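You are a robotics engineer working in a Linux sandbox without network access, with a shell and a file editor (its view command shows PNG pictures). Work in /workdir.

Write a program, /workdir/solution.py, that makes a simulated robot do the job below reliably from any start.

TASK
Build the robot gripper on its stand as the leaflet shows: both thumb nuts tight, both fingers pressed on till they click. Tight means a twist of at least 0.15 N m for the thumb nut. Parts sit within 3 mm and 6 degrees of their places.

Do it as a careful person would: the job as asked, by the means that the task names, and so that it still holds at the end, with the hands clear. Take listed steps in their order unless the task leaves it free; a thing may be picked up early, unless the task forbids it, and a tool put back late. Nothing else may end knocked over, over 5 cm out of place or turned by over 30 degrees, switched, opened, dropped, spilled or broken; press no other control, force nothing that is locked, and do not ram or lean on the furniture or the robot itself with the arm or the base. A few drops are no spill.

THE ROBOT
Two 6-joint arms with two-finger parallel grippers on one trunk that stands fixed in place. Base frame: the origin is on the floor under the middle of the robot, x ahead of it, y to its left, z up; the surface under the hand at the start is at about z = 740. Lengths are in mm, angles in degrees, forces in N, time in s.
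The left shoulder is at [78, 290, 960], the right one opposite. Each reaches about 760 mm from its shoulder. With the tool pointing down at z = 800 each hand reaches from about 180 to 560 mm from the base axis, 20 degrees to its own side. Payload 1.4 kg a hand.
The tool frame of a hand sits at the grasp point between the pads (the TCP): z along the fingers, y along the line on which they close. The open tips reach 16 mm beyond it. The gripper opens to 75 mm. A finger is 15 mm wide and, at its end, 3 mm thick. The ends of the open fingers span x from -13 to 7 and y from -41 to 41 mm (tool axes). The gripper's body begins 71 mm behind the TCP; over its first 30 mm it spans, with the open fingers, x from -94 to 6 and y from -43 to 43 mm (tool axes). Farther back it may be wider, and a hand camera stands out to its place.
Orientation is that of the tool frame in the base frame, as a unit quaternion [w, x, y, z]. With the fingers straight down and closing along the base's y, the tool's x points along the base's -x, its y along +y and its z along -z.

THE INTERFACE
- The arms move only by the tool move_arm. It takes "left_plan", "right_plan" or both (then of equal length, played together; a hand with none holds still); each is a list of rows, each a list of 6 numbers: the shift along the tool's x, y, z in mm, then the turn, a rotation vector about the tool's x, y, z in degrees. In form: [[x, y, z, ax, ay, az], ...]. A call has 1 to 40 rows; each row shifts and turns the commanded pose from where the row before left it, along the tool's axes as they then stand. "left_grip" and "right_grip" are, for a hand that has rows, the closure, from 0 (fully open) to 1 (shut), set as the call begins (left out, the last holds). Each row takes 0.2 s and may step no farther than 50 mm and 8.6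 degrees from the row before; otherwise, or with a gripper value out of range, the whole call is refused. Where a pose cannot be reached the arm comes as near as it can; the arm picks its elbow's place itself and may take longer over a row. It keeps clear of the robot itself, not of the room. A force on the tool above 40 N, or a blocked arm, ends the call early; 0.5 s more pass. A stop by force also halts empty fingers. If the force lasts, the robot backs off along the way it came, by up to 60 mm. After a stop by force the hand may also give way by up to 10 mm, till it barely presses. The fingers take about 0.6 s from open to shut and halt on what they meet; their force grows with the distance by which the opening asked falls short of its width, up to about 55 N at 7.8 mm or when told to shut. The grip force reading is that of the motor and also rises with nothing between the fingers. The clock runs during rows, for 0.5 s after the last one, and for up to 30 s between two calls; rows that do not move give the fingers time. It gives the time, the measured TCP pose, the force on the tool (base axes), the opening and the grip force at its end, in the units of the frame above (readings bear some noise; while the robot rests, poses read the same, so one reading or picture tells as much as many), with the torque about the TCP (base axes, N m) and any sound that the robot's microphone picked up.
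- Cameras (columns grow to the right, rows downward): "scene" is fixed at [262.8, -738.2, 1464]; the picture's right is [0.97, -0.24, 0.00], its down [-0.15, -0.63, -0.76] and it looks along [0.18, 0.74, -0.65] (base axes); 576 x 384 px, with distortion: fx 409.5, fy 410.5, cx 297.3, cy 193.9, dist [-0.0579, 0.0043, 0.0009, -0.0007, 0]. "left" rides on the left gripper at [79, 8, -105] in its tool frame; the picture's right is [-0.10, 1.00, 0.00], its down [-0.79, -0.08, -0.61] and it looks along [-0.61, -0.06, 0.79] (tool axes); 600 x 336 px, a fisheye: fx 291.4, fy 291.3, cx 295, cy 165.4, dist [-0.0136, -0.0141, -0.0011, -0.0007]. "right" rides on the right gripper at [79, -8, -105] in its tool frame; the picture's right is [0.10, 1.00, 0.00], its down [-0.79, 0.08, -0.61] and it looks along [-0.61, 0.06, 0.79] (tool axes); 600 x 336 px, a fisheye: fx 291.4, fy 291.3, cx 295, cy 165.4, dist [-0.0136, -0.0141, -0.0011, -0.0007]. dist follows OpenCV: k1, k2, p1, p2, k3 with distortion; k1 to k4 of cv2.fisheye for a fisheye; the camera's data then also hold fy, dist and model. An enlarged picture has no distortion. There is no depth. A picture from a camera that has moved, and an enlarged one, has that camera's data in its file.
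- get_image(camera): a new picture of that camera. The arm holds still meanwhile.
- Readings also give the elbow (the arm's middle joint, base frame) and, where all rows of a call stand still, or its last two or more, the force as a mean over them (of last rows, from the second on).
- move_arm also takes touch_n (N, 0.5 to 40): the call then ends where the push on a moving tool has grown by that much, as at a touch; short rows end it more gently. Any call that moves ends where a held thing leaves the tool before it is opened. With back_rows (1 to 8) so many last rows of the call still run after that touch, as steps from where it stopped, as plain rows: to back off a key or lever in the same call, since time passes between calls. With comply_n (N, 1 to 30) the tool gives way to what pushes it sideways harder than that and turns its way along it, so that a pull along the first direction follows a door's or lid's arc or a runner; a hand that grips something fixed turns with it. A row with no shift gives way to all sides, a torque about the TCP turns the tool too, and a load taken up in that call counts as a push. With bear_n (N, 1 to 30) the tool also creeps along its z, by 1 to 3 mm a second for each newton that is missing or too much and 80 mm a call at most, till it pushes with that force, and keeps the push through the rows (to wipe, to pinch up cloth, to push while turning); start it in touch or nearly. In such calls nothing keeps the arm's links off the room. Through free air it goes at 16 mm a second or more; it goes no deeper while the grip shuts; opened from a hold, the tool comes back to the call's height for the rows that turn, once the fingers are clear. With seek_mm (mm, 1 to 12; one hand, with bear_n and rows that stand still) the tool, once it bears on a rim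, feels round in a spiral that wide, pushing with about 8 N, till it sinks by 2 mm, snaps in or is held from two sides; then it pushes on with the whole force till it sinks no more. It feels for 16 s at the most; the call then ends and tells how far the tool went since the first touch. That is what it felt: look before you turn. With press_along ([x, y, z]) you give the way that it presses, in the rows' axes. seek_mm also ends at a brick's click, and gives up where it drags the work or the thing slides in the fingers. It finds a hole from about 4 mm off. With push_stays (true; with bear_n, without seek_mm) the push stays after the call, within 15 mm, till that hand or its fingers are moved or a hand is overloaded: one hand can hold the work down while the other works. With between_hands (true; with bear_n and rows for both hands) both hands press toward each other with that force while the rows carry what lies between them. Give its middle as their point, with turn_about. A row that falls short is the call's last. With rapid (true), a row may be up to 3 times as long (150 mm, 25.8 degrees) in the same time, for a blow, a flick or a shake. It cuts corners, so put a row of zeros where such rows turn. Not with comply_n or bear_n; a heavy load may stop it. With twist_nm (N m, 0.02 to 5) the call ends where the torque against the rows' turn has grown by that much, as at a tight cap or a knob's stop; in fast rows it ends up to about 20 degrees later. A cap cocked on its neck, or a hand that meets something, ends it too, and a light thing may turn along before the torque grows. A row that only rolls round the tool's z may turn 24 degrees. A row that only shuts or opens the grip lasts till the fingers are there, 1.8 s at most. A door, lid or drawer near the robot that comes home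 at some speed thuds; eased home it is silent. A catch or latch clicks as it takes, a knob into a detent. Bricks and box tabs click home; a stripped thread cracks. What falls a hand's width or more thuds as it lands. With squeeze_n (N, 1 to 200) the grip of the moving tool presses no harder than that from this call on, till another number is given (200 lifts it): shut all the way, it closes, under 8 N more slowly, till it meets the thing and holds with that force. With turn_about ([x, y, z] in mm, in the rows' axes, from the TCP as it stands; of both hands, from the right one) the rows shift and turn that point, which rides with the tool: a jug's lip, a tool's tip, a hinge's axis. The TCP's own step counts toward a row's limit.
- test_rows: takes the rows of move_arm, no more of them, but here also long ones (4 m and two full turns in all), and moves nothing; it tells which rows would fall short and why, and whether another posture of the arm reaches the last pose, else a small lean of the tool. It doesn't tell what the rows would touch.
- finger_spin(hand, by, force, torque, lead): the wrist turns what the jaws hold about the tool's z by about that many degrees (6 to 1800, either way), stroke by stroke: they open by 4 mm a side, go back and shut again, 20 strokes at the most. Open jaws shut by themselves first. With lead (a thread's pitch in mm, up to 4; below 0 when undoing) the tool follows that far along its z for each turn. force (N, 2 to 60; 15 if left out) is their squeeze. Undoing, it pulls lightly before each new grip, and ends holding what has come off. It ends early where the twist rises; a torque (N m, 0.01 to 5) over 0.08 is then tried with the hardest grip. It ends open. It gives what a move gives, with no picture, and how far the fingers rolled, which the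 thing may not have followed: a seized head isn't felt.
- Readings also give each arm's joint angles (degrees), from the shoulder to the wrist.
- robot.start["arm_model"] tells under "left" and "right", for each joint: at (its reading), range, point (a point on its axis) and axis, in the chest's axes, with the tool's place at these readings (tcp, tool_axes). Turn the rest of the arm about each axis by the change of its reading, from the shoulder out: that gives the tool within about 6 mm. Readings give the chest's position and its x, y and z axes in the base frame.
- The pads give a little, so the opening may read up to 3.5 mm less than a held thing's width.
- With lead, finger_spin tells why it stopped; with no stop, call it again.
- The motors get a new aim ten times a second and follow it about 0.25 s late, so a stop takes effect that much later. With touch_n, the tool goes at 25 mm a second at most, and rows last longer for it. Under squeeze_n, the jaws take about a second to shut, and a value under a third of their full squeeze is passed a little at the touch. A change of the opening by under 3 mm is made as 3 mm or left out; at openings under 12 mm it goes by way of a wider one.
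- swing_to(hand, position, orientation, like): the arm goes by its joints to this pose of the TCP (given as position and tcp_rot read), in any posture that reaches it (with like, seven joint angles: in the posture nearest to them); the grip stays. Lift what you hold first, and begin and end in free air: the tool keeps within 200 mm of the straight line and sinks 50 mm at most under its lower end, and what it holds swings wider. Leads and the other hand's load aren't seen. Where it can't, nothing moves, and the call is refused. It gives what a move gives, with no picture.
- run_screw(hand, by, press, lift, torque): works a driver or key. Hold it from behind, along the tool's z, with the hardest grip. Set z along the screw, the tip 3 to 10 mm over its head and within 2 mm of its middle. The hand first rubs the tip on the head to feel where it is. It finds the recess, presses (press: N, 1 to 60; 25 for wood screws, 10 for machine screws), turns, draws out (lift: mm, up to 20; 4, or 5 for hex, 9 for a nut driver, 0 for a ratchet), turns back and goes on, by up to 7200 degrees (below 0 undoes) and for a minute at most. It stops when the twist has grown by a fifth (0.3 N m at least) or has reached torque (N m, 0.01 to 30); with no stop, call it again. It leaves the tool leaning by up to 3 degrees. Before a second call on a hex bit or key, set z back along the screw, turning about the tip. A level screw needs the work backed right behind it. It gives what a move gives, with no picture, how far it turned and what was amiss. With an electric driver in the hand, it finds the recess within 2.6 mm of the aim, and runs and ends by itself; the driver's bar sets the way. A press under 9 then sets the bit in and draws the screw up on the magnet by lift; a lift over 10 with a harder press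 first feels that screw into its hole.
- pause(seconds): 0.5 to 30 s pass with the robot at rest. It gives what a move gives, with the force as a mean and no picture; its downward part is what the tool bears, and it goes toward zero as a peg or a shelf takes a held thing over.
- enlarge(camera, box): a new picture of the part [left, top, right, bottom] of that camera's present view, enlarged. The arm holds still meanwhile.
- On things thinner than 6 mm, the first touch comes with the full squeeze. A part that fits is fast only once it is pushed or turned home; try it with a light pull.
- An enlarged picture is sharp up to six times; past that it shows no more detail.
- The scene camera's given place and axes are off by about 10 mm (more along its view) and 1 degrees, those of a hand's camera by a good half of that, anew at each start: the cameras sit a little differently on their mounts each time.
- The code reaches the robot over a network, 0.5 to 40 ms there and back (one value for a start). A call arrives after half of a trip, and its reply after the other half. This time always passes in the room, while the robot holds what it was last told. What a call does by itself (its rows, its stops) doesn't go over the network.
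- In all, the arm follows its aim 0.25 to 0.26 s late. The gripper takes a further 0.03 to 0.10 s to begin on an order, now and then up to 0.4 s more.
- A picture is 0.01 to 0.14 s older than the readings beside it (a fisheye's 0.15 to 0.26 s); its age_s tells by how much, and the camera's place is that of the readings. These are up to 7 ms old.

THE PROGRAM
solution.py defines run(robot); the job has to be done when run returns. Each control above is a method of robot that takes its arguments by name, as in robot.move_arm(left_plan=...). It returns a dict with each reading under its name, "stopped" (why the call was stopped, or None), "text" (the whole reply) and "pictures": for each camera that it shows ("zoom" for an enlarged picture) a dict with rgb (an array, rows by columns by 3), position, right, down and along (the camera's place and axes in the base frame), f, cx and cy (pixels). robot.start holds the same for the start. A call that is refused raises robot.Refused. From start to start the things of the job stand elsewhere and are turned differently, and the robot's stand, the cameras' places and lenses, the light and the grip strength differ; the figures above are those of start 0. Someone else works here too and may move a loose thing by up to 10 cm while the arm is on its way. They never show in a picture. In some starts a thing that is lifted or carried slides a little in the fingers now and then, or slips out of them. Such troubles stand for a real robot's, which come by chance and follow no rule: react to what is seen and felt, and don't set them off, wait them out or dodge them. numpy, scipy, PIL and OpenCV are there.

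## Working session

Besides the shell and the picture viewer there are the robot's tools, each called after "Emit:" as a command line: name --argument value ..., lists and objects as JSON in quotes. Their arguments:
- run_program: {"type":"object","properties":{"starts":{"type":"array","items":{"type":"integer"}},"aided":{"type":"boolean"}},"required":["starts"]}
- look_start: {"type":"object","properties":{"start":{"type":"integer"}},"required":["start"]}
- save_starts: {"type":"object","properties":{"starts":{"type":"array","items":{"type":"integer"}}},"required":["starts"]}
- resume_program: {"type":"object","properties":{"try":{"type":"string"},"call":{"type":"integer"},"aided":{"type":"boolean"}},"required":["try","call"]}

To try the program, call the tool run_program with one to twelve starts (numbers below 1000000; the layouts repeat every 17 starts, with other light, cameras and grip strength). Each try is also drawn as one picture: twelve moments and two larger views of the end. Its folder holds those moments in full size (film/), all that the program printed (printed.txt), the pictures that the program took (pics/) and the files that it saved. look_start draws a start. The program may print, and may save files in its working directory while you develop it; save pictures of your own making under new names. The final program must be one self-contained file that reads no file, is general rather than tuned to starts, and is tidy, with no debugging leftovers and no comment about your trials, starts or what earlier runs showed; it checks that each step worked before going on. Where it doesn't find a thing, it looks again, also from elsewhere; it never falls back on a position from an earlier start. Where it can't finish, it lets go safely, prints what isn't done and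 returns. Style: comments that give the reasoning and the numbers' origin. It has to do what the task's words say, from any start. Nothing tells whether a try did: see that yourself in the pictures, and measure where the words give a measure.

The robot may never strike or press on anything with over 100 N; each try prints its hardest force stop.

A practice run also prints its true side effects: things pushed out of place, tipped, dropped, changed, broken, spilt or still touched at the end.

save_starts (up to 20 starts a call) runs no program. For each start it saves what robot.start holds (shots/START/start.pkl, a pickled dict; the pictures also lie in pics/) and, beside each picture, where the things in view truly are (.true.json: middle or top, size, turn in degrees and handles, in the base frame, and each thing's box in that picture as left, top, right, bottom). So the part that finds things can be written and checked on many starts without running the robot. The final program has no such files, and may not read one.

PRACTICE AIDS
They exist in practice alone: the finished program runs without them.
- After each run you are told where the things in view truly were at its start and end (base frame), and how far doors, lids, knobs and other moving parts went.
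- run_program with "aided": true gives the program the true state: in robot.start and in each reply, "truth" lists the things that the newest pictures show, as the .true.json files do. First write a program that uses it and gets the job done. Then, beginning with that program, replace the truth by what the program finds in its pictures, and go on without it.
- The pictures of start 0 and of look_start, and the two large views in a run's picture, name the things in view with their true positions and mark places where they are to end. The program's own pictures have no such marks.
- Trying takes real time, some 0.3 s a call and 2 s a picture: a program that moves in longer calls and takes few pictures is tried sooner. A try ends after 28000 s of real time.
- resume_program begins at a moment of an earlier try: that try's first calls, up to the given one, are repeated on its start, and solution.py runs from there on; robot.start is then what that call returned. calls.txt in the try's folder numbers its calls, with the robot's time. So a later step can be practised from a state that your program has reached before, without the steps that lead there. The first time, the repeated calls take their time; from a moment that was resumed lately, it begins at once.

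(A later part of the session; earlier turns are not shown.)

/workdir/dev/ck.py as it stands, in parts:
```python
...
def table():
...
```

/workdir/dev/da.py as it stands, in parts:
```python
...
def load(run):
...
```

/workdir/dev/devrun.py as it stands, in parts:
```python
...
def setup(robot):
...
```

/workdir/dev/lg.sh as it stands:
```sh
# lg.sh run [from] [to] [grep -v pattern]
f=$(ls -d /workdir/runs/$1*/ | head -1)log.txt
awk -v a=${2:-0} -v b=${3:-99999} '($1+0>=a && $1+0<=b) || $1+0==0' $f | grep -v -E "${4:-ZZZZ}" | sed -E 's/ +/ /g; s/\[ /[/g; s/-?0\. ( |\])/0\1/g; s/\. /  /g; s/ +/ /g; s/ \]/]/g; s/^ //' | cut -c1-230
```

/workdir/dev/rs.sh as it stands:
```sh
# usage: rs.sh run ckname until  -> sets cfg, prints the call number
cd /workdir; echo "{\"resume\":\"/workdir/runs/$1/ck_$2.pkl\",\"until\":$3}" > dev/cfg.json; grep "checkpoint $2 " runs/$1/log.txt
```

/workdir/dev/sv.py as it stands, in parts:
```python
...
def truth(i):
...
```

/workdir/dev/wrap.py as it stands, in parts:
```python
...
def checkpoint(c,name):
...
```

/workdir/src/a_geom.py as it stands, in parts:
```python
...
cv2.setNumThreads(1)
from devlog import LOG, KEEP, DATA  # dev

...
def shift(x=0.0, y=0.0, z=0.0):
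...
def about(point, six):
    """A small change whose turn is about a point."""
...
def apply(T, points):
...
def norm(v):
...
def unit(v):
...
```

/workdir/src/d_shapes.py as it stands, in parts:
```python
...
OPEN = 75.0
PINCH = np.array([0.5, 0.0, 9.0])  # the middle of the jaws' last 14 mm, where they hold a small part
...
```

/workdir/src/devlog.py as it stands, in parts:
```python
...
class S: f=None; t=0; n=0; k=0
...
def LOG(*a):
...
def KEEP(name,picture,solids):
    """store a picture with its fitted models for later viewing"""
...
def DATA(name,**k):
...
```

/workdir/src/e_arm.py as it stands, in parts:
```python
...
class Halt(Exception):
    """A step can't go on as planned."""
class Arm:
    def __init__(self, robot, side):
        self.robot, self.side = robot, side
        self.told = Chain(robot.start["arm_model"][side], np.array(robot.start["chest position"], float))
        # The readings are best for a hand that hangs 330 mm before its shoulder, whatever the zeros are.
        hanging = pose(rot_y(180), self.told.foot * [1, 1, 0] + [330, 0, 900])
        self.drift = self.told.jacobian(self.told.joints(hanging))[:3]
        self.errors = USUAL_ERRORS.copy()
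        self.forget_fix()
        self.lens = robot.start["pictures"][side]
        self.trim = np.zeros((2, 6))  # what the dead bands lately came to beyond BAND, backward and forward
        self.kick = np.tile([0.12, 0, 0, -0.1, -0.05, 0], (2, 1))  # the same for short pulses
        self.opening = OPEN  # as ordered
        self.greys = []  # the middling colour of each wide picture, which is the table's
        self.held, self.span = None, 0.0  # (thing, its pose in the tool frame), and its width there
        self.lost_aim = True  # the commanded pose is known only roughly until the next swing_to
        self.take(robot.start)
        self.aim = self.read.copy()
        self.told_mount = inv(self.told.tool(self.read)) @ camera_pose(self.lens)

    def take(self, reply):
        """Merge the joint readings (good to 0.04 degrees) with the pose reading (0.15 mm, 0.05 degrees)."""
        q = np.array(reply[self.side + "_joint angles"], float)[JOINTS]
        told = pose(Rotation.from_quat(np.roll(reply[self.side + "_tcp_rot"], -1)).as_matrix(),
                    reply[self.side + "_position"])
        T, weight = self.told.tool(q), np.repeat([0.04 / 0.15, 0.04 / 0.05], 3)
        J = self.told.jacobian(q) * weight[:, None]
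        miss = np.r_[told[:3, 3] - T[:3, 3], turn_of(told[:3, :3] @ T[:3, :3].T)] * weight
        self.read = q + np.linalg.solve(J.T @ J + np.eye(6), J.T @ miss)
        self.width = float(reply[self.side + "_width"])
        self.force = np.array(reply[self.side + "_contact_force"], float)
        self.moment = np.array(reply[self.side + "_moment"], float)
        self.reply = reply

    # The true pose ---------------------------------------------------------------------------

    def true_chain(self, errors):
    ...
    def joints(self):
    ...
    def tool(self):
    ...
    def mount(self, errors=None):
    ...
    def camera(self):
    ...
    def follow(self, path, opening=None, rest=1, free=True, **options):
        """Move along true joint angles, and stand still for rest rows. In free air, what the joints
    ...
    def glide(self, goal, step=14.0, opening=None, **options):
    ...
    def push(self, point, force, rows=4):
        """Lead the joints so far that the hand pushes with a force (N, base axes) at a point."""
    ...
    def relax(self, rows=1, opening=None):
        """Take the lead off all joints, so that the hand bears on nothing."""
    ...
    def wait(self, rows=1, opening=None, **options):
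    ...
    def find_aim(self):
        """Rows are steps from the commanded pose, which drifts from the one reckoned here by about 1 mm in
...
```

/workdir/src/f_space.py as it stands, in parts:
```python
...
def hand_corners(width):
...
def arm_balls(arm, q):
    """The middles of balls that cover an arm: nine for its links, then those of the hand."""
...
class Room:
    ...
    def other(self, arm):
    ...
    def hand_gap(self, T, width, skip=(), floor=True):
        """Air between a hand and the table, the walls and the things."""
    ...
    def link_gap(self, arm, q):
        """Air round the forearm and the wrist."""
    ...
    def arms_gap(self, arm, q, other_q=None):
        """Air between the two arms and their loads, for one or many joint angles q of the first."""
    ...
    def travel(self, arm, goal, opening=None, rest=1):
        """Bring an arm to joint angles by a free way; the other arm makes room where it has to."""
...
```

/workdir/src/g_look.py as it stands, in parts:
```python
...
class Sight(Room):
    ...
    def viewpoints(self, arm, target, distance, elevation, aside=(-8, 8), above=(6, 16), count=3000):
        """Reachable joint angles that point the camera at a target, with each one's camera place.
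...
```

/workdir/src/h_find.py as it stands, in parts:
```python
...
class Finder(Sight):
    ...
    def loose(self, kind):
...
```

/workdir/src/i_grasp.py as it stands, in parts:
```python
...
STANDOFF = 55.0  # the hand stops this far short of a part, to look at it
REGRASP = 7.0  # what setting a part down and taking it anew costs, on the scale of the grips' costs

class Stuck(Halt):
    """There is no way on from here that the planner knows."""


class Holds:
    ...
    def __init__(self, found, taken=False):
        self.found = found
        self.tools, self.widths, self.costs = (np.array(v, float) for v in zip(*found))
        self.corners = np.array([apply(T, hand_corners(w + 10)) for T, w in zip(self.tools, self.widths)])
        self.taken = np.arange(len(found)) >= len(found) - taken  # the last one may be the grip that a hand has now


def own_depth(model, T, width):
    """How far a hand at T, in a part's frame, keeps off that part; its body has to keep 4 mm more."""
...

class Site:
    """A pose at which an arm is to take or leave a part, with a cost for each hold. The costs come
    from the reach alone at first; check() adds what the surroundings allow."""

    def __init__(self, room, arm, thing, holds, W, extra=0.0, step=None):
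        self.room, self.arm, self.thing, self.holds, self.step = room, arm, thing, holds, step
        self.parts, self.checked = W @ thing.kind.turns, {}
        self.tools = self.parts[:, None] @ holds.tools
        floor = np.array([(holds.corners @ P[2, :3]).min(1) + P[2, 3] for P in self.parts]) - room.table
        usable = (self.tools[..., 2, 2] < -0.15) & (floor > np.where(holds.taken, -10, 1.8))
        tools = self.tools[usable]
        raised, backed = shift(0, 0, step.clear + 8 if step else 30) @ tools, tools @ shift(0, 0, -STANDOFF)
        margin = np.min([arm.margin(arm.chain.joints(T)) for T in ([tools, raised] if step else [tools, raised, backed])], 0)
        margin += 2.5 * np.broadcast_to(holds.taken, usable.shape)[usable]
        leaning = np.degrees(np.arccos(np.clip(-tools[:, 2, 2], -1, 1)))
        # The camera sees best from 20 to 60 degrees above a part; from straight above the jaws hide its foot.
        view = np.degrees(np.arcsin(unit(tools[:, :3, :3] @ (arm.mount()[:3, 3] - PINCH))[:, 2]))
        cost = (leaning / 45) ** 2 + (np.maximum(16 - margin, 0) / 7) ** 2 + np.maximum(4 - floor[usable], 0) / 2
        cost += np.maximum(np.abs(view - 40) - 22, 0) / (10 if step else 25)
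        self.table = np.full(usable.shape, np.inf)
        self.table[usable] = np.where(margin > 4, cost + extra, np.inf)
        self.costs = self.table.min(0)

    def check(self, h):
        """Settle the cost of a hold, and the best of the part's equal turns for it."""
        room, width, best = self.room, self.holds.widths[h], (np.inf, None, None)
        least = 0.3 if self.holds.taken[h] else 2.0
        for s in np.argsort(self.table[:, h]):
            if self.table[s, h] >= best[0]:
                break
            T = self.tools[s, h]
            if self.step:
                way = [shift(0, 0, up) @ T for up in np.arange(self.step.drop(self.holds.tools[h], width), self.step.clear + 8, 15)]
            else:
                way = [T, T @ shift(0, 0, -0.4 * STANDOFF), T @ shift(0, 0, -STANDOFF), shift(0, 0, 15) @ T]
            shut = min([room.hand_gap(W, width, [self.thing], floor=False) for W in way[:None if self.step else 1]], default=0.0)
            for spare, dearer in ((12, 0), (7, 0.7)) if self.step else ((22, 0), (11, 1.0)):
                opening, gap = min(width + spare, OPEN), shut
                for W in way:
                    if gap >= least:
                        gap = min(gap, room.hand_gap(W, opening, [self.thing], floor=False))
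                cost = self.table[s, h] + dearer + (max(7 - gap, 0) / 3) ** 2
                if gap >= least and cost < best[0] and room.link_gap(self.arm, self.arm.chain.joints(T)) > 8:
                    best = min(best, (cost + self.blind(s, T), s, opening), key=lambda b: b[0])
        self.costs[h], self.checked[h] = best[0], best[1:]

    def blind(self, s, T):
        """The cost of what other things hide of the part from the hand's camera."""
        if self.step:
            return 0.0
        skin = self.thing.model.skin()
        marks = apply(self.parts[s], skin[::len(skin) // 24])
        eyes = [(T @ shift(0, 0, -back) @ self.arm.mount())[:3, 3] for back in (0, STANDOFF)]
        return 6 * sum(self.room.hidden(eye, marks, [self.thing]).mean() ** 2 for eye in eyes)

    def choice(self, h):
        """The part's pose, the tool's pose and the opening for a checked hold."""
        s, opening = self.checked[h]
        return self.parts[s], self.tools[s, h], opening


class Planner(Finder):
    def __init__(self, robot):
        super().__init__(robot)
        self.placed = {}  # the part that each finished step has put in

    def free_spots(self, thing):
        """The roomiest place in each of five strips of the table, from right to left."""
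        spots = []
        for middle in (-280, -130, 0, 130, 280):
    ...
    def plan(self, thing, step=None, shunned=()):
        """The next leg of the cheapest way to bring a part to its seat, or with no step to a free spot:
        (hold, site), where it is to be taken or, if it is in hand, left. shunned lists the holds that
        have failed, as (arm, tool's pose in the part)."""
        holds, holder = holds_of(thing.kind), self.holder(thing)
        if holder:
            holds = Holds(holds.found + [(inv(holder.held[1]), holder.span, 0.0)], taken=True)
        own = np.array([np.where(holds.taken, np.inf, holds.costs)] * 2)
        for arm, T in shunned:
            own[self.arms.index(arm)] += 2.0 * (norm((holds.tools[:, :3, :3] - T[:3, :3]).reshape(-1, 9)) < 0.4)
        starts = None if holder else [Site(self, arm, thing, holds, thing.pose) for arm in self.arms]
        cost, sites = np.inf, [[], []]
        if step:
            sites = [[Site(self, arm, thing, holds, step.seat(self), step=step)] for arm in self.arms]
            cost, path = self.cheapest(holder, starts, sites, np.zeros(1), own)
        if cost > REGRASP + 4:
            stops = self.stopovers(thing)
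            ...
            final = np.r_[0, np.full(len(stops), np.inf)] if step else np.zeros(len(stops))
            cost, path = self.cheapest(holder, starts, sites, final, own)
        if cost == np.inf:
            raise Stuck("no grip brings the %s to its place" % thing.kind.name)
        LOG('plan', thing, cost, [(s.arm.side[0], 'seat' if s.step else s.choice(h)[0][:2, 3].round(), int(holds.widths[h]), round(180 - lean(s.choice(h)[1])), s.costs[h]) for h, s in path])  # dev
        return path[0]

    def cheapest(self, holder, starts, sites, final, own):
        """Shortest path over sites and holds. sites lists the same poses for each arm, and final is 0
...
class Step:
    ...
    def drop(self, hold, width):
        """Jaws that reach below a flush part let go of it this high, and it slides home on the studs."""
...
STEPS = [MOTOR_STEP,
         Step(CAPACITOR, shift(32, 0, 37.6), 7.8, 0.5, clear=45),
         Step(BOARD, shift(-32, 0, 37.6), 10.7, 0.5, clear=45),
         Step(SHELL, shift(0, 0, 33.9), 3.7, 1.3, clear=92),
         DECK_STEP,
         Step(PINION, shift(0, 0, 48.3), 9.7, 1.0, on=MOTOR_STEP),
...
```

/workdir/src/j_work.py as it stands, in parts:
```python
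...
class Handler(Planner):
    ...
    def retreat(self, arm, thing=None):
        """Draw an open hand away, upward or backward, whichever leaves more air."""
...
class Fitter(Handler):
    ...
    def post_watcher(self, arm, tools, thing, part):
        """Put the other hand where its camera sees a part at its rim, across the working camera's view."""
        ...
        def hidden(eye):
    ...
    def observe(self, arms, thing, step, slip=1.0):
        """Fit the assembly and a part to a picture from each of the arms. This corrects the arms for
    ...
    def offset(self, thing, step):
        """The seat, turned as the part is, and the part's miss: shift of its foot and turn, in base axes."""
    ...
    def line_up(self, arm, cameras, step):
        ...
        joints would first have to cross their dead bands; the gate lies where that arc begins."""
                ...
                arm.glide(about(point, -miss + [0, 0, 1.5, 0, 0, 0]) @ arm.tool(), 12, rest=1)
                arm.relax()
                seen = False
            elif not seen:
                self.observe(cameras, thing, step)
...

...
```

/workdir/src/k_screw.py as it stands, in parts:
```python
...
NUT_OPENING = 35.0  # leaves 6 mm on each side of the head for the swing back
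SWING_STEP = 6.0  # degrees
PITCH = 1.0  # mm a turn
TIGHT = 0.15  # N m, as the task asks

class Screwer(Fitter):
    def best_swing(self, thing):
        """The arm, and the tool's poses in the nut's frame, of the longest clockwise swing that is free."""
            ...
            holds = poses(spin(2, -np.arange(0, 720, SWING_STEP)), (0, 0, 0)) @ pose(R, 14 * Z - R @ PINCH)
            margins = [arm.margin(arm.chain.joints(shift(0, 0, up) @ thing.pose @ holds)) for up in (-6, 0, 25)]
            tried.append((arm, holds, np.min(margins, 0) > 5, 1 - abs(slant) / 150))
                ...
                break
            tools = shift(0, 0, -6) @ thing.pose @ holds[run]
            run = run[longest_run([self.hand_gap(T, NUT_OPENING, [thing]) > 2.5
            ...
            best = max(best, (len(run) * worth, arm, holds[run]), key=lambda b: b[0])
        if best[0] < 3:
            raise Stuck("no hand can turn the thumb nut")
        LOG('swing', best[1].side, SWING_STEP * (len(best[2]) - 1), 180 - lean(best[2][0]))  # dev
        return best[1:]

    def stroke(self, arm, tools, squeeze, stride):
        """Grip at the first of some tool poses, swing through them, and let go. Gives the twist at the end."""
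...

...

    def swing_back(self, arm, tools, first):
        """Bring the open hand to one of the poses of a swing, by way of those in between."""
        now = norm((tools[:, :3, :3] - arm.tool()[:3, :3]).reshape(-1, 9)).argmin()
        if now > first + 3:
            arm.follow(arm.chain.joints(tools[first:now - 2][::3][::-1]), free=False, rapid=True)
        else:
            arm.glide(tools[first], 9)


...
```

```bash
cd /workdir; python - <<'E'
p='src/k_screw.py'; s=open(p).read()
a=s.index("    def stroke("); b=s.index("    def swing_back(")
s=s[:a]+'''    def stroke(self, arm, tools, hard):
        """Grip at the first of some tool poses, swing through them, and let go. A hard stroke ends
        where the twist has grown to TWIST, and tells whether it has."""
        path = arm.chain.joints(tools[::-2 if hard else -3][::-1])
        grip = dict(squeeze_n=200, twist_nm=TWIST) if hard else dict(squeeze_n=22)
        arm.follow(np.vstack([np.tile(path[0], (5 if hard else 4, 1)), path[1:]]), 0, rest=1, free=False, rapid=True, **grip)
        tight, gripped = "torque" in (arm.reply["stopped"] or ""), arm.width > 17
        LOG('  stroke', hard, tight, arm.width, arm.moment[2], arm.read[5])  # dev
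        arm.relax(opening=NUT_OPENING)
        if arm.lost_aim:
            arm.find_aim()
        return tight and gripped

    def tighten(self, step):
        """Run a nut down with a light grip, watching its height. Then turn it with the hardest grip until
        the robot has twice felt the twist. The jaws slip at 0.3 to 0.5 N m, which does the thread no harm."""
        thing, seat = self.placed[step], step.seat(self)
        thing.pose = seat @ shift(0, 0, self.offset(thing, step)[1][2])
        arm, holds = self.best_swing(thing, seat)
        cameras = [arm] + self.post_watcher(arm, seat @ holds[::3], thing, thing.pose)
        self.travel(arm, arm.chain.joints(shift(0, 0, 25) @ seat @ holds[0]), NUT_OPENING, rest=0)
        descent = PITCH * SWING_STEP * (len(holds) - 1) / 360
        felt, expected = 0, np.inf
        for _ in range(int(8 + 2 / descent)):
            arm.find_aim()
            self.observe(cameras, thing, step, 0.4)
            height = self.offset(thing, step)[1][2] + step.thread
            LOG(' nut at', height, expected)  # dev
            hard = height < 0.9 or height > expected + 0.6 or felt > 0
            hard = hard or expected == np.inf  # dev
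            for _ in range(int(np.clip(height / descent + 0.5, 1 + hard, 2.2 / descent))):
                thing.pose = seat @ shift(0, 0, max(height, 0) - step.thread)
                self.swing_back(arm, thing.pose @ holds)
                felt = felt + 1 if self.stroke(arm, thing.pose @ holds, hard) else 0
                expected = height = height - descent * (felt == 0)
                if felt >= 2 and height < 2:
                    thing.pose = seat @ shift(0, 0, -step.thread)
                    return self.retreat(arm)
        self.retreat(arm)
        raise Stuck("a thumb nut won't get tight")

'''+s[b:]
s=s.replace('''    def swing_back(self, arm, tools, first):
        """Bring the open hand to one of the poses of a swing, by way of those in between."""
        now = norm((tools[:, :3, :3] - arm.tool()[:3, :3]).reshape(-1, 9)).argmin()
        if now > first + 3:
            arm.follow(arm.chain.joints(tools[first:now - 2][::3][::-1]), free=False, rapid=True)
        else:
            arm.glide(tools[first], 9)
''','''    def swing_back(self, arm, tools):
        """Bring the open hand to the first of the poses of a swing, by way of those in between."""
        now = norm((tools[:, :3, :3] - arm.tool()[:3, :3]).reshape(-1, 9)).argmin()
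        if now > 3:
            arm.follow(arm.chain.joints(tools[:now - 2:3][::-1]), free=False, rapid=True)
        else:
            arm.glide(tools[0], 9)
''')
s=s.replace("def best_swing(self, thing):","def best_swing(self, thing, seat):").replace("shift(0, 0, up) @ thing.pose @ holds","shift(0, 0, up) @ seat @ holds").replace("shift(0, 0, -6) @ thing.pose @ holds[run]","shift(0, 0, -6) @ seat @ holds[run]")
s=s.replace("        return best[1:]\n","        return best[1], best[2][(len(best[2]) - 1) % 6:]\n")
s=s.replace("TIGHT = 0.15  # N m, as the task asks","TWIST = 0.25  # N m: the task asks for 0.15, and the reading is good to about 0.1")
open(p,'w').write(s)
p='src/j_work.py'; s=open(p).read()
s=s.replace("""        arm.relax()
        arm.wait(2, opening)
        seat, miss""","""        if S.__dict__.get('stop_at') is step: S.hook(self, arm, cameras, step, opening)  # dev
        arm.relax()
        arm.wait(2, opening)
        seat, miss""")
open(p,'w').write(s)
p='src/a_geom.py'; s=open(p).read()
s=s.replace("from devlog import LOG, KEEP, DATA","from devlog import LOG, KEEP, DATA, S")
open(p,'w').write(s)
E
cat > dev/exp1.py <<'E'
from devrun import *
import devrun
def hook(c,arm,cameras,step,opening):
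    c.ctx=(arm,cameras,step,opening); checkpoint(c,'hook'); raise Halt('hook')
def run(robot):
    S.stop_at=STEPS[11]; S.hook=hook
    devrun.run(robot)
E
sh dev/rs.sh 035_start25 10 12
```

```text
 536  725.9 checkpoint 10 cpu 16.95
```

Emit:
resume_program --try "035_start25" --call 536

```text
start 25: the program ran to its end; ended at 1082 s after 180 calls; force stops 0; side effects: gripper finger0 is still touched; picture: runs/037_start25/film.png
truly, at the start (base frame, mm): gear motor middle [534.0, -172.0, 769.0], turned -170.0 degrees; driver board middle [439.0, 147.0, 764.0], turned -88.0 degrees; capacitor middle [504.0, -28.0, 755.0], turned -115.0 degrees; gripper shell middle [441.0, 347.0, 763.0], turned -47.0 degrees; guide deck middle [308.0, 395.0, 748.0], turned -96.0 degrees; brass pinion middle [536.0, 126.0, 750.0], turned 58.0 degrees; slotted cover middle [602.0, -343.0, 761.0], turned -121.0 degrees; toothed rack middle [203.0, 375.0, 757.0], turned 107.0 degrees; finger pad middle [210.0, -438.0, 753.0], turned -43.0 degrees; toothed rack middle [386.0, 102.0, 757.0], turned -90.0 degrees; finger pad middle [427.0, -443.0, 753.0], turned 40.0 degrees; camera mast middle [441.0, 97.0, 776.0], turned -88.0 degrees; wrist camera middle [276.0, -363.0, 752.0], turned 160.0 degrees; thumb nut middle [266.0, -202.0, 749.0], turned -112.0 degrees; gripper finger middle [241.0, 4.0, 748.0], turned 53.0 degrees; thumb nut middle [444.0, -137.0, 749.0], turned -41.0 degrees
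truly, at the end (base frame, mm): gripper shell middle [415.0, -45.0, 799.0], turned -90.0 degrees; guide deck middle [414.0, -44.0, 830.0], turned 90.0 degrees; brass pinion middle [414.0, -45.0, 838.0], turned 39.0 degrees; slotted cover middle [415.0, -45.0, 841.0], turned -90.0 degrees; toothed rack middle [432.0, -61.0, 845.0], turned 90.0 degrees; finger pad middle [210.0, -438.0, 753.0], turned -43.0 degrees; toothed rack middle [396.0, -29.0, 845.0], turned -90.0 degrees; finger pad middle [427.0, -443.0, 753.0], turned 40.0 degrees; camera mast middle [441.0, 97.0, 776.0], turned -87.0 degrees; wrist camera middle [276.0, -363.0, 752.0], turned 160.0 degrees; thumb nut middle [415.0, -106.0, 853.0], turned -174.0 degrees; gripper finger middle [405.0, -25.0, 884.0], turned -90.0 degrees; thumb nut middle [415.0, 16.0, 853.0], turned 155.0 degrees; gripper finger middle [368.0, -230.0, 748.0], turned -69.0 degrees; board holder middle [440.0, 123.0, 749.0], turned -87.0 degrees; gripper leaflet middle [701.0, 20.0, 873.0], turned -87.0 degrees
```

```bash
cd /workdir; sh dev/lg.sh 037 536 999 'nudge|gate|observe|TEXT .stopped' | tail -70
```

```text
577 768.8 swing right 234.00 0.00
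578 771.8 watcher True 3262 57 359.28 0.40 -0.19
582 779.4 nut at 6.15 inf
584 787.4 STOP move_arm stopped in row 20 (right hand): the torque grew by the amount asked; the commanded pose is now the measured one
584 787.4 stroke True True 20.80 -0.05 50.49
588 797.8 stroke True False 20.50 0.10 110.40
591 807.9 stroke True False 20.50 0.08 111.05
595 809.9 nut at 4.88 4.95
597 817.3 stroke False False 21.00 0.09 109.98
600 825.2 stroke False False 21.10 0.13 109.99
603 833.1 stroke False False 20.60 0.09 109.80
607 835.1 nut at 3.31 3.08
609 842.5 stroke False False 21.00 0.08 109.88
612 850.8 stroke False False 21.10 0.07 109.89
615 859.2 stroke False False 20.60 0.06 109.89
619 860.6 nut at 1.67 1.51
621 868.1 stroke False False 21.10 0.08 109.89
624 876.4 stroke False False 21.10 0.06 109.92
627 884.7 stroke False False 21.00 0.14 109.38
631 886.2 nut at 0.41 -0.13
633 896.6 stroke True False 20.30 0.49 108.32
636 908.3 stroke True False 20.30 0.37 109.09
640 909.7 nut at 0.32 -0.79
642 918.6 stroke True False 20.30 0.32 109.00
645 929.5 stroke True False 20.30 0.28 109.27
649 931.5 nut at 0.35 -0.88
651 940.8 stroke True False 20.30 0.23 109.59
654 950.8 stroke True False 20.30 0.22 109.50
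658 952.8 nut at 0.33 -0.85
660 962.9 stroke True False 20.50 0.21 109.50
663 975.3 stroke True False 20.50 0.14 110.23
667 977.3 nut at 0.33 -0.87
669 987.0 stroke True False 20.60 0.20 109.68
672 999.4 STOP move_arm stopped in row 23 (right hand): the torque grew by the amount asked; the commanded pose is now the measured one
672 999.4 stroke True True 20.60 -0.19 92.57
677 1002.1 nut at 0.26 -0.27
679 1010.8 stroke True False 20.60 0.22 109.34
682 1023.7 stroke True False 20.60 0.21 110.00
686 1025.7 nut at 0.30 -0.94
688 1036.7 STOP move_arm stopped in row 23 (right hand): the torque grew by the amount asked; the commanded pose is now the measured one
688 1036.7 stroke True True 20.30 -0.14 92.87
692 1048.9 STOP move_arm stopped in row 23 (right hand): the torque grew by the amount asked; the commanded pose is now the measured one
692 1048.9 stroke True True 20.60 -0.21 96.48
695 1052.8 checkpoint 11 cpu 13.13
695 1052.8 plan finger@[241, 5, 746]/0.75 10.49 [[r [221 -22.] 16 16 2.26] [r seat 16 80 7.58]]
698 1059.2 hover 0.88 [-0.44 2.54 -1.18 -0.71 -0.26 0.54]
700 1061.3 at grip 0.86 [-0.77 -1.19 0.92 -0.18 0.08 0.28]
701 1064.0 shut 15.20 16.00 31.10
703 1065.7 in hand 0.81 [-0.37 -0.19 0.62 -0.55 0.85 -0.14] 15.20
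703 1065.7 plan finger@[243, 3, 746]/0.75 7.75 [[r seat 16 81 7.75]]
703 1065.7 watcher False 3652 200 279.03 0.00 -0.98
714 1081.3 dip to 2 [0.89 -0.92 1.62 0.01 0.05 -0.29] [1.1 -1 3.4]
715 1082.3 dip to -2.00 [0.71 -0.38 1.01 0.35 -0.4 -0.01] [-0.4 -1.1 2.8]
716 1082.3 down [0.39 0.16 1.18 0.29 -0.38 0.12]
716 1082.3 checkpoint hook cpu 17.28
716 1082.3 Traceback (most recent call last):
File "/workdir/dev/devrun.py", line 30, in run
c.do_step(step)
~~~~~~~~~^^^^^^
File "/workdir/src/j_work.py", line 360, in do_step
return self.fit_part(holder, step, part, opening)
~~~~~~~~~~~~~^^^^^^^^^^^^^^^^^^^^^^^^^^^^^
File "/workdir/src/j_work.py", line 336, in fit_part
if S.__dict__.get('stop_at') is step: S.hook(self, arm, cameras, step, opening) # dev
~~~~~~^^^^^^^^^^^^^^^^^^^^^^^^^^^^^^^^^^^
File "/workdir/dev/exp1.py", line 4, in hook
c.ctx=(arm,cameras,step,opening); checkpoint(c,'hook'); raise Halt('hook')
^^^^^^^^^^^^^^^^^^
e_arm.Halt: hook
```

```bash
cd /workdir; python - <<'E'
p='src/k_screw.py'; s=open(p).read()
a=s.index("    def stroke("); b=s.index("    def swing_back(")
s=s[:a]+'''    def stroke(self, arm, tools, hard):
        """Grip at the first of some tool poses, swing through them, and let go. The end of a hard stroke
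        is slow, as the robot feels a twist only then; tells whether that twist came to TWIST."""
        path, tight = arm.chain.joints(tools), False
        quick = path[-8 if hard else -1::-3][::-1]
        arm.follow(np.vstack([np.tile(path[0], (4, 1)), quick]), 0, free=False, rapid=True, squeeze_n=200 if hard else 22)
        if hard and arm.relax():
            arm.follow(path[-7:], rest=0, free=False, twist_nm=TWIST)
            tight = "torque" in (arm.reply["stopped"] or "")
        LOG('  stroke', hard, tight, arm.width, arm.moment[2], arm.read[5])  # dev
        arm.relax(opening=NUT_OPENING)
        if arm.lost_aim:
            arm.find_aim()
        return tight

    def tighten(self, step):
        """Run a nut down with a light grip, watching its height. Then turn it with the hardest grip until
        the robot has twice felt the twist. The jaws slip at about 0.5 N m, which does the thread no harm."""
        thing, seat = self.placed[step], step.seat(self)
        thing.pose = seat @ shift(0, 0, self.offset(thing, step)[1][2])
        arm, holds = self.best_swing(thing, seat)
        cameras = [arm] + self.post_watcher(arm, seat @ holds[::3], thing, thing.pose)
        self.travel(arm, arm.chain.joints(shift(0, 0, 25) @ seat @ holds[0]), NUT_OPENING, rest=0)
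        descent = PITCH * SWING_STEP * (len(holds) - 1) / 360
        felt, expected = 0, np.inf
        for _ in range(9):
            arm.find_aim()
            self.observe(cameras, thing, step, 0.4)
            height = self.offset(thing, step)[1][2] + step.thread
            LOG(' nut at', height, expected)  # dev
            hard = height < 1.0 or height > expected + 0.6 or felt > 0
            for _ in range(int(max(2.2 if hard else min(height - 0.2, 2.2), 1.01 * descent) / descent)):
                thing.pose = seat @ shift(0, 0, max(height, 0) - step.thread)
                self.swing_back(arm, thing.pose @ holds)
                felt = felt + 1 if self.stroke(arm, thing.pose @ holds, hard) else 0
                expected = height = height - descent * (felt == 0)
                if felt >= 2 and height < 2:
                    thing.pose = seat @ shift(0, 0, -step.thread)
                    return self.retreat(arm)
        self.retreat(arm)
        raise Stuck("a thumb nut won't get tight")

'''+s[b:]
s=s.replace("TWIST = 0.25  # N m: the task asks for 0.15, and the reading is good to about 0.1","TWIST = 0.3  # N m: the task asks for 0.15, and the joints' friction blurs the reading by about 0.1")
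s=s.replace("        return best[1], best[2][(len(best[2]) - 1) % 6:]\n","        return best[1:]\n").replace("if best[0] < 3:","if best[0] < 8:")
open(p,'w').write(s)
E
cat > dev/exp1.py <<'E'
from devrun import *
def run(robot):
    c,cfg=setup(robot)
    arm,cameras,step,opening=c.ctx; thing=arm.held[0]
    def tr(n): return [(t['centre'],t['yaw'],t['tilt'],t['foot_top_z']) for t in (c.robot.truth if isinstance(c.robot.truth,list) else c.robot.truth['things']) if n in t['name'] and t['centre'][2]>800]
    try:
        c.observe(cameras,thing,step); LOG(c.offset(thing,step)[1],tr('finger'),tr('rack'))
        point=apply(step.seat(c),[0,-10.15,10])
        for f in (3,6,10,14,18,24):
            ok=arm.push(point,np.array([0,0,-f]))
            LOG('push',f,ok,arm.force,arm.moment,arm.aim-arm.read,c.offset(thing,step)[1])
            c.observe(cameras,thing,step); LOG(c.offset(thing,step)[1],tr('finger'),tr('rack'))
            if not ok or 'click' in arm.reply['text']: break
        arm.relax(2)
        c.observe(cameras,thing,step); LOG(c.offset(thing,step)[1],tr('finger'),tr('rack'))
    except Exception: LOG(traceback.format_exc())
E
sh dev/rs.sh 037_start25 hook 12
```

```text
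 716 1082.3 checkpoint hook cpu 17.28
```

Emit:
resume_program --try "037_start25" --call 716 --aided true

```text
start 25: the program ran to its end; ended at 1096 s after 15 calls; force stops 0; side effects: gripper finger0 is still touched; picture: runs/038_start25/film.png
truly, at the start (base frame, mm): gear motor middle [534.0, -172.0, 769.0], turned -170.0 degrees; driver board middle [439.0, 147.0, 764.0], turned -88.0 degrees; capacitor middle [504.0, -28.0, 755.0], turned -115.0 degrees; gripper shell middle [441.0, 347.0, 763.0], turned -47.0 degrees; guide deck middle [308.0, 395.0, 748.0], turned -96.0 degrees; brass pinion middle [536.0, 126.0, 750.0], turned 58.0 degrees; slotted cover middle [602.0, -343.0, 761.0], turned -121.0 degrees; toothed rack middle [203.0, 375.0, 757.0], turned 107.0 degrees; finger pad middle [210.0, -438.0, 753.0], turned -43.0 degrees; toothed rack middle [386.0, 102.0, 757.0], turned -90.0 degrees; finger pad middle [427.0, -443.0, 753.0], turned 40.0 degrees; camera mast middle [441.0, 97.0, 776.0], turned -88.0 degrees; wrist camera middle [276.0, -363.0, 752.0], turned 160.0 degrees; thumb nut middle [266.0, -202.0, 749.0], turned -112.0 degrees; gripper finger middle [241.0, 4.0, 748.0], turned 53.0 degrees; thumb nut middle [444.0, -137.0, 749.0], turned -41.0 degrees
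truly, at the end (base frame, mm): gripper shell middle [415.0, -45.0, 799.0], turned -90.0 degrees; guide deck middle [414.0, -44.0, 830.0], turned 90.0 degrees; brass pinion middle [414.0, -45.0, 838.0], turned 39.0 degrees; slotted cover middle [415.0, -45.0, 841.0], turned -90.0 degrees; toothed rack middle [432.0, -61.0, 845.0], turned 90.0 degrees; finger pad middle [210.0, -438.0, 753.0], turned -43.0 degrees; toothed rack middle [396.0, -29.0, 845.0], turned -90.0 degrees; finger pad middle [427.0, -443.0, 753.0], turned 40.0 degrees; camera mast middle [441.0, 97.0, 776.0], turned -87.0 degrees; wrist camera middle [276.0, -363.0, 752.0], turned 160.0 degrees; thumb nut middle [415.0, -106.0, 853.0], turned -174.0 degrees; gripper finger middle [404.0, -25.0, 883.0], turned -90.0 degrees; thumb nut middle [415.0, 16.0, 853.0], turned 155.0 degrees; gripper finger middle [368.0, -230.0, 748.0], turned -69.0 degrees; board holder middle [440.0, 123.0, 749.0], turned -87.0 degrees; gripper leaflet middle [701.0, 20.0, 873.0], turned -87.0 degrees
```

```bash
cd /workdir; sh dev/lg.sh 038 536 999 'nudge|gate|observe|TEXT .stopped' | tail -70; python dev/kv.py 038 729-731 cols=2; python dev/kv.py 037 716 cols=2
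```

```text
717 0.0 [0.15 0.2 1.1 0.24 -0.39 0.28] [[[405.00 -25.00 884.00] -90.00 2 [850.00 917.00]]] [[[432.00 -61.00 845.00] 90.00 0 [828.00 862.00]] [[396.00 -29.00 845.00] -90.00 0 [828.00 862.00]]]
718 1084.7 push 3 True [-0.1 -0.2 6.8] [0 0.19 0.01] [0.01 1.94 1.16 2.35 1.67 -0.49] [-0.88 1.25 0.47 0.19 -0.46 0.52]
719 1084.7 [-0.44 0.25 0.76 0.15 -0.5 0.52] [[[405.00 -25.00 884.00] -90.00 2 [850.00 917.00]]] [[[432.00 -61.00 845.00] 90.00 0 [828.00 862.00]] [[396.00 -29.00 845.00] -90.00 0 [828.00 862.00]]]
720 1086.7 push 6 True [0.8 -0.9 9.6] [0.02 0.23 0.05] [0.09 2.81 1.62 4.19 2.83 -1.05] [-0.14 -0.69 -0.23 0.01 -0.4 0.25]
721 1086.7 [-0 0.25 0.4 0.02 -0.43 0.29] [[[405.00 -25.00 883.00] -90.00 2 [850.00 917.00]]] [[[432.00 -61.00 845.00] 90.00 0 [828.00 862.00]] [[396.00 -29.00 845.00] -90.00 0 [828.00 862.00]]]
722 1088.6 push 10 True [0.4 -0.3 12.5] [0.14 0.29 0.01] [0.07 3.81 2.21 7.06 4.57 -1.47] [-0.39 0.37 -0.39 0.05 -0.71 0.33]
723 1088.6 [0.08 0.24 0.03 0.01 -0.75 0.28] [[[404.00 -25.00 883.00] -90.00 2 [850.00 917.00]]] [[[432.00 -61.00 845.00] 90.00 0 [828.00 862.00]] [[396.00 -29.00 845.00] -90.00 0 [828.00 862.00]]]
724 1090.6 TEXT [heard: snap]
724 1090.6 push 14 True [0.8 0.5 16.2] [0.02 0.45 0.13] [0.09 4.88 2.85 9.11 5.83 -1.77] [-0.44 -0.19 -2.05 -0.15 -0.77 0.1]
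725 1090.6 [0.64 -0.05 -1.3 -0.2 -0.81 0.09] [[[405.00 -25.00 882.00] -90.00 2 [849.00 916.00]]] [[[432.00 -61.00 845.00] 90.00 0 [828.00 862.00]] [[396.00 -29.00 845.00] -90.00 0 [828.00 862.00]]]
726 1092.5 push 18 True [0 0.6 20.8] [0.04 0.56 0.08] [0.17 5.92 3.53 11.15 7.61 -2.21] [-0.81 -0.94 -3.88 -0.38 -0.52 0.01]
727 1092.5 [-0.44 -1.81 -3.36 -0.43 -0.52 0.01] [[[405.00 -25.00 882.00] -90.00 1 [849.00 916.00]]] [[[432.00 -61.00 845.00] 90.00 0 [828.00 862.00]] [[396.00 -29.00 845.00] -90.00 0 [828.00 862.00]]]
728 1094.6 push 24 True [1.6 1.2 24.5] [0.22 0.53 0.1] [0.15 7.12 4.77 14.58 10.18 -2.43] [-2.12 -1.85 -8.27 -0.72 -0.19 0.12]
729 1094.6 [-1.6 -1.54 -8.44 -0.72 -0.21 0.13] [[[405.00 -25.00 882.00] -90.00 1 [849.00 916.00]]] [[[432.00 -61.00 845.00] 90.00 0 [828.00 862.00]] [[396.00 -29.00 845.00] -90.00 0 [828.00 862.00]]]
731 1096.2 [2.44 0.89 2.36 0.35 -2.24 0.6] [[[404.00 -25.00 883.00] -90.00 1 [849.00 916.00]]] [[[432.00 -61.00 845.00] 90.00 0 [828.00 862.00]] [[396.00 -29.00 845.00] -90.00 1 [828.00 862.00]]]
2
1
```

View /workdir/runs/038_start25/film.png

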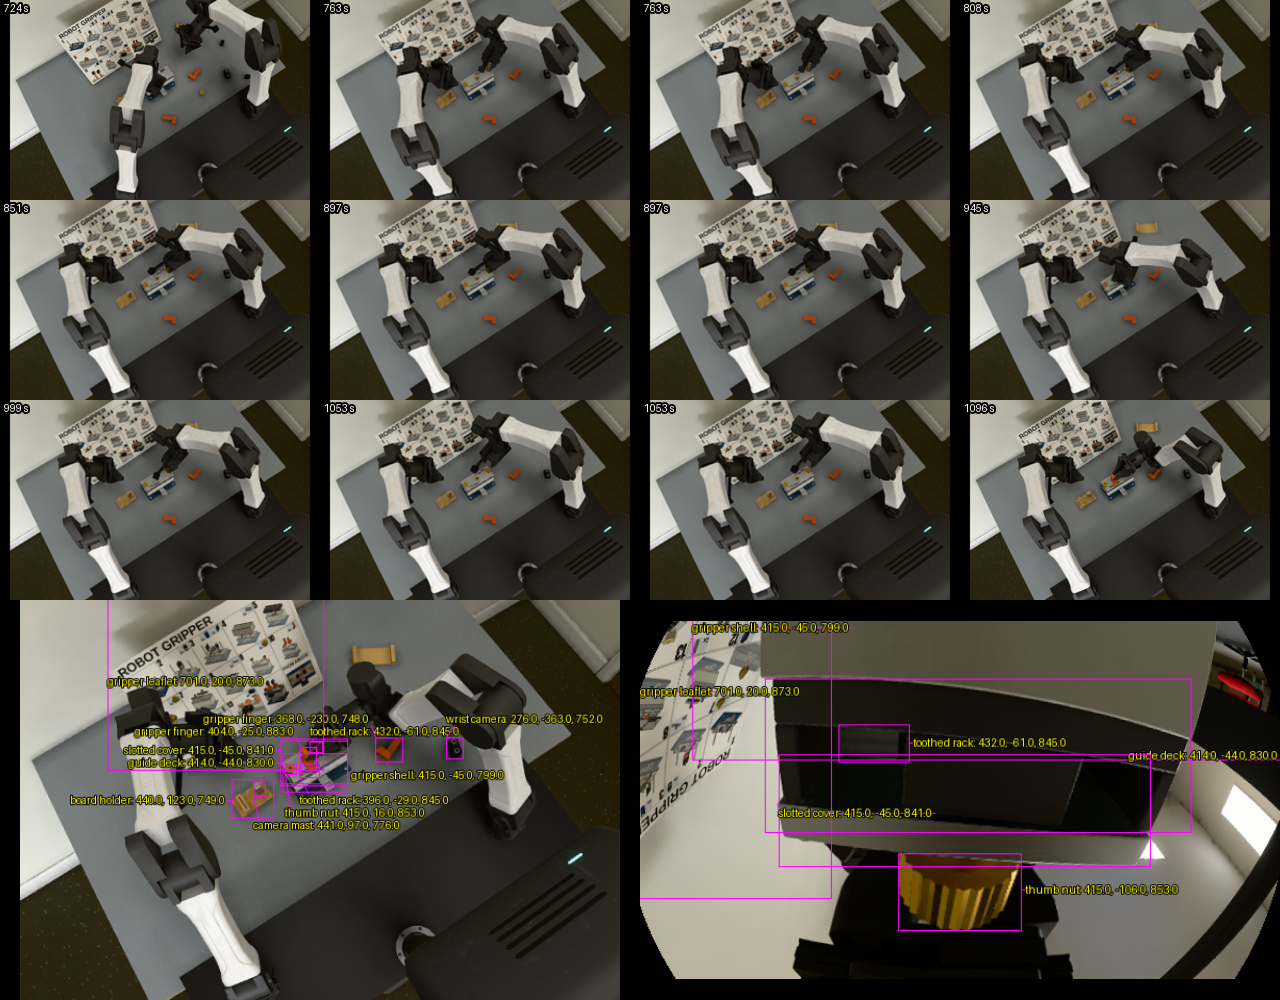

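```bash
cd /workdir; cat > dev/wt.py <<'E'
import sys; sys.path[:0]=['/workdir/src','/workdir/dev']
from devrun import *
S.f=sys.stdout
n,c=ck.load('/workdir/runs/035_start25/ck_10.pkl',None)
step=STEPS[10]; thing=c.loose(NUT)[0]
h,site=c.plan(thing,step); arm=site.arm
arm.held=(thing,inv(site.holds.tools[h])); arm.span=22; arm.width=21
h,site=c.plan(thing,step); part,tool,op=site.choice(h)
b=arm.chain.joints(shift(0,0,10)@tool); print(b, tool.round(2))
w=c.other(arm)
q,eyes=c.viewpoints(w,part[:3,3],(200,380),(15,50),aside=(-20,20),above=(4,22),count=6000)
g=c.arms_gap(w,q,b); print(np.percentile(g,[10,50,90,99,100]))
fl=(w.chain.tool(q)[:,2,:3]@hand_corners(OPEN).T).min(1)+w.chain.tool(q)[:,2,3]-c.table; print(np.percentile(fl,[10,50,90]))
k=g.argsort()[len(g)*9//10]; A=arm_balls(w,q[k]);B=arm_balls(arm,b); D=norm(A[:,None]-B)-BALL_RADII[:,None]-BALL_RADII; print(np.unravel_index(D.argmin(),D.shape),q[k],eyes[k]); print(A.round(),B.round())
E
python dev/wt.py
```

```text
   0    0.0 plan thumb nut@[265, -204, 747]/0.99 0.59 [[r [ 265. -204.] 22 10 0.36] [r seat 22 10 0.23]]
   0    0.0 plan thumb nut@[265, -204, 747]/0.99 0.23 [[r seat 22 10 0.23]]
[18.89 36.75 83.4  62.51 79.88 77.96] [[  -0.49    0.87   -0.09  416.54]
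 [   0.85    0.5     0.15 -108.8 ]
 [   0.17    0.     -0.98  869.25]
 [   0.      0.      0.      1.  ]]
[-73.8  -27.33  35.58  74.58 106.65]
[139.79 177.88 233.8 ]
(np.int64(10), np.int64(15)) [ 25.34   3.22 116.87  32.05  37.47 -13.96] [269.3  186.51 974.91]
[[  93.  288. 1089.]
 [  98.  284. 1221.]
 [ 153.  258. 1204.]
 [ 208.  232. 1187.]
 [ 262.  206. 1170.]
 [ 317.  180. 1153.]
 [ 349.  165. 1088.]
 [ 305.  186. 1062.]
 [ 392.  144. 1114.]
 [ 346.  124. 1062.]
 [ 341.   82. 1035.]
 [ 347.   67.  972.]
 [ 293.   47. 1012.]
 [ 309.   48.  972.]
 [ 296.  156. 1009.]
 [ 265.  182.  979.]] [[ 150. -269. 1070.]
 [ 224. -244. 1176.]
 [ 282. -226. 1159.]
 [ 339. -207. 1142.]
 [ 397. -188. 1125.]
 [ 454. -169. 1107.]
 [ 452. -171. 1033.]
 [ 400. -188. 1035.]
 [ 504. -154. 1031.]
 [ 448. -164.  985.]
 [ 444. -156.  936.]
 [ 456. -107.  896.]
 [ 395. -142.  896.]
 [ 417. -109.  879.]
 [ 409.  -95.  994.]
 [ 384.  -52. 1005.]]
```

```bash
cd /workdir; python - <<'E'
p='src/e_arm.py'; s=open(p).read()
s=s.replace('''        self.reply = reply

''','''        self.reply = reply
        self.snapped = self.snapped or "snap" in reply.get("text", "")

''',1)
s=s.replace('''        self.take(robot.start)
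''','''        self.snapped = False  # whether the microphone has caught a snap
        self.take(robot.start)
''',1)
open(p,'w').write(s)

p='src/i_grasp.py'; s=open(p).read()
a=s.index("class Site:"); b=s.index("class Planner(")
s=s[:a]+'''class Site:
    """A pose at which an arm is to take or leave a part, with a cost for each hold. The costs come
    from the reach alone at first; check() adds what the surroundings allow. skews are turns of the
    hand out of true that the closing jaws are left to make good."""

    def __init__(self, room, arm, thing, holds, W, extra=0.0, step=None, skews=SKEWS[:1]):
        self.room, self.arm, self.thing, self.holds, self.step = room, arm, thing, holds, step
        self.parts, self.checked = np.tile(W @ thing.kind.turns, (len(skews), 1, 1)), {}
        skews = np.repeat(skews, len(thing.kind.turns), 0)
        self.skewed = norm(skews)
        self.tools = self.parts[:, None] @ holds.tools @ np.array([about(PINCH, np.r_[0, 0, 0, s]) for s in skews])[:, None]
        floor = (holds.corners @ self.tools[..., 2, :3, None])[..., 0].min(-1) + self.tools[..., 2, 3] - room.table
        usable = (self.tools[..., 2, 2] < -0.15) & (floor > np.where(holds.taken, -10, 1.8))
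        tools = self.tools[usable]
        raised, backed = shift(0, 0, step.clear + 8 if step else 30) @ tools, tools @ shift(0, 0, -STANDOFF)
        margin = np.min([arm.margin(arm.chain.joints(T)) for T in ([tools, raised] if step else [tools, raised, backed])], 0)
        margin += 2.5 * np.broadcast_to(holds.taken, usable.shape)[usable]
        leaning = np.degrees(np.arccos(np.clip(-tools[:, 2, 2], -1, 1)))
        # The camera sees best from 20 to 60 degrees above a part; from straight above the jaws hide its foot.
        view = np.degrees(np.arcsin(unit(tools[:, :3, :3] @ (arm.mount()[:3, 3] - PINCH))[:, 2]))
        cost = (leaning / 45) ** 2 + (np.maximum(16 - margin, 0) / 7) ** 2 + np.maximum(4 - floor[usable], 0) / 2
        cost += np.maximum(np.abs(view - 40) - 22, 0) / (10 if step else 25) + np.maximum(5 - view, 0) / 4
        self.table = np.full(usable.shape, np.inf)
        self.table[usable] = np.where(margin > 4, cost + extra, np.inf)
        self.table += (self.skewed[:, None] / 8) ** 1.5
        self.costs = self.table.min(0)

    def check(self, h):
        """Settle the cost of a hold, and the best of the part's equal turns for it."""
        room, width, best = self.room, self.holds.widths[h], (np.inf, None, None)
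        least = 0.3 if self.holds.taken[h] else 2.0
        for s in np.argsort(self.table[:, h]):
            if self.table[s, h] >= best[0]:
                break
            T = self.tools[s, h]
            if self.step:
                way = [shift(0, 0, up) @ T for up in np.arange(self.step.drop(self.holds.tools[h], width), self.step.clear + 8, 15)]
            else:
                way = [T, T @ shift(0, 0, -0.4 * STANDOFF), T @ shift(0, 0, -STANDOFF), shift(0, 0, 15) @ T]
            shut = min([room.hand_gap(W, width, [self.thing], floor=False) for W in way[:None if self.step else 1]], default=0.0)
            for spare, dearer in ((12, 0), (7, 0.7)) if self.step else ((22, 0), (11, 1.0)):
                opening, gap = min(width + spare + self.skewed[s] / 2, OPEN), shut
                if self.skewed[s]:
                    gap = min(gap, own_depth(self.thing.model, inv(self.parts[s]) @ T, opening))
                for W in way:
                    if gap >= least:
                        gap = min(gap, room.hand_gap(W, opening, [self.thing], floor=False))
                cost = self.table[s, h] + dearer + (max(7 - gap, 0) / 3) ** 2
                if gap >= least and cost < best[0] and room.link_gap(self.arm, self.arm.chain.joints(T)) > 8:
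                    best = min(best, (cost + self.blind(s, T), s, opening), key=lambda b: b[0])
        self.costs[h], self.checked[h] = best[0], best[1:]

    def blind(self, s, T):
        """The cost of what other things hide of the part from the hand's camera."""
        skin, up = self.thing.model.skin(), shift(0, 0, self.step.rim + 3 if self.step else 0)
        marks = apply(up @ self.parts[s], skin[::len(skin) // 24])
        eyes = [(up @ T @ shift(0, 0, -back) @ self.arm.mount())[:3, 3] for back in ((0,) if self.step else (0, STANDOFF))]
        return 12 * np.mean([self.room.hidden(eye, marks, [self.thing]).mean() ** 2 for eye in eyes])

    def choice(self, h):
        """The part's pose, the tool's pose and the opening for a checked hold."""
        s, opening = self.checked[h]
        return self.parts[s], self.tools[s, h], opening


'''+s[b:]
s=s.replace("self.corners = np.array([apply(T, hand_corners(w + 10)) for T, w in zip(self.tools, self.widths)])","self.corners = np.array([hand_corners(w + 10) for w in self.widths])")
s=s.replace('''

class Stuck(Halt):''','''SKEWS = np.array([(0, 0, 0)] + [(x, 0, z) for x in (0, -8, 8, -16, 16) for z in (0, -12, 12, -24, 24) if x or z], float)


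class Stuck(Halt):''',1).replace("costs\n\n\nSKEWS","costs\nSKEWS")
s=s.replace('''            cost, path = self.cheapest(holder, starts, sites, final, own)
        if cost == np.inf:''','''            cost, path = self.cheapest(holder, starts, sites, final, own)
            if cost > 2 * REGRASP + 8 and not holder and thing.kind.period:
                starts = [Site(self, arm, thing, holds, thing.pose, skews=SKEWS) for arm in self.arms]
                cost, path = self.cheapest(holder, starts, sites, final, own)
        if cost == np.inf:''')
s=s.replace("s.costs[h]) for h, s in path])  # dev","s.costs[h]) + (('skew', s.skewed[s.checked[h][0]]) if s.skewed[s.checked[h][0]] else ()) for h, s in path])  # dev")
open(p,'w').write(s)
E
sed -n 1,16p src/i_grasp.py; cat dev/plantest.py dev/pt.sh
```

```text
from h_find import *


# ----------------------------------------------------------------------------------------------
# Choosing grips: which arm takes a part how, and whether it has to set it down on the way.
# ----------------------------------------------------------------------------------------------

STANDOFF = 55.0  # the hand stops this far short of a part, to look at it
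REGRASP = 7.0  # what setting a part down and taking it anew costs, on the scale of the grips' costs
SKEWS = np.array([(0, 0, 0)] + [(x, 0, z) for x in (0, -8, 8, -16, 16) for z in (0, -12, 12, -24, 24) if x or z], float)


class Stuck(Halt):
    """There is no way on from here that the planner knows."""


from sv import *
from i_grasp import *
import ck,time,devlog,io
def load_c(d):
    n,c=ck.load(d+'/ck_found.pkl'); c.__class__=Planner; c.placed={}
    for t in c.things[1:]:
        rests=[shift(0,0,18)] if t.kind is COVER else [shift(0,0,5.7)] if t.kind in (BOARD,MAST) else t.kind.rests if t.kind else [np.eye(4)]
        r=max(rests,key=lambda r:r[2,:3]@t.pose[2,:3]); W=pose(rot_z(heading(t.pose@inv(r))))@r
        t.pose=shift(*(t.middle()-apply(W,t.model.middle))[:2],c.table)@W
    return c
if __name__=='__main__':
  for d in sys.argv[1:]:
    c=load_c(d); t0=time.time(); w=c.walled_in(); print(d,c.stand.pose[:2,3].round(),'walled',w,round(time.time()-t0,1))
    for step in [None]*len(w)+STEPS:
        t0=time.time(); t=c.loose(step.kind)[0] if step else w.pop(); devlog.S.f=io.StringIO()
        try: h,a,b=c.plan(t,step); l=devlog.S.f.getvalue()[17:-1]
        except Halt as e: print('  FAIL',t); l=''
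        if l and (float(l.split('/')[1].split()[1])>11 or not step): print('  ',l,round(time.time()-t0,1))
        if step: t.pose=step.seat(c); t.built=True; c.placed[step]=t
        elif l: t.pose=b.choice(h)[0]
cd /workdir; (python dev/plantest.py runs/014_start* runs/016_start1* > tmp/p1.txt &  python dev/plantest.py runs/015_start* runs/016_start[24]* > tmp/p2.txt; wait); cat tmp/p1.txt tmp/p2.txt | sed 's/\[ */[/g; s/  */ /g; s/\. / /g; s/\.\]/]/g' > tmp/p.txt
```

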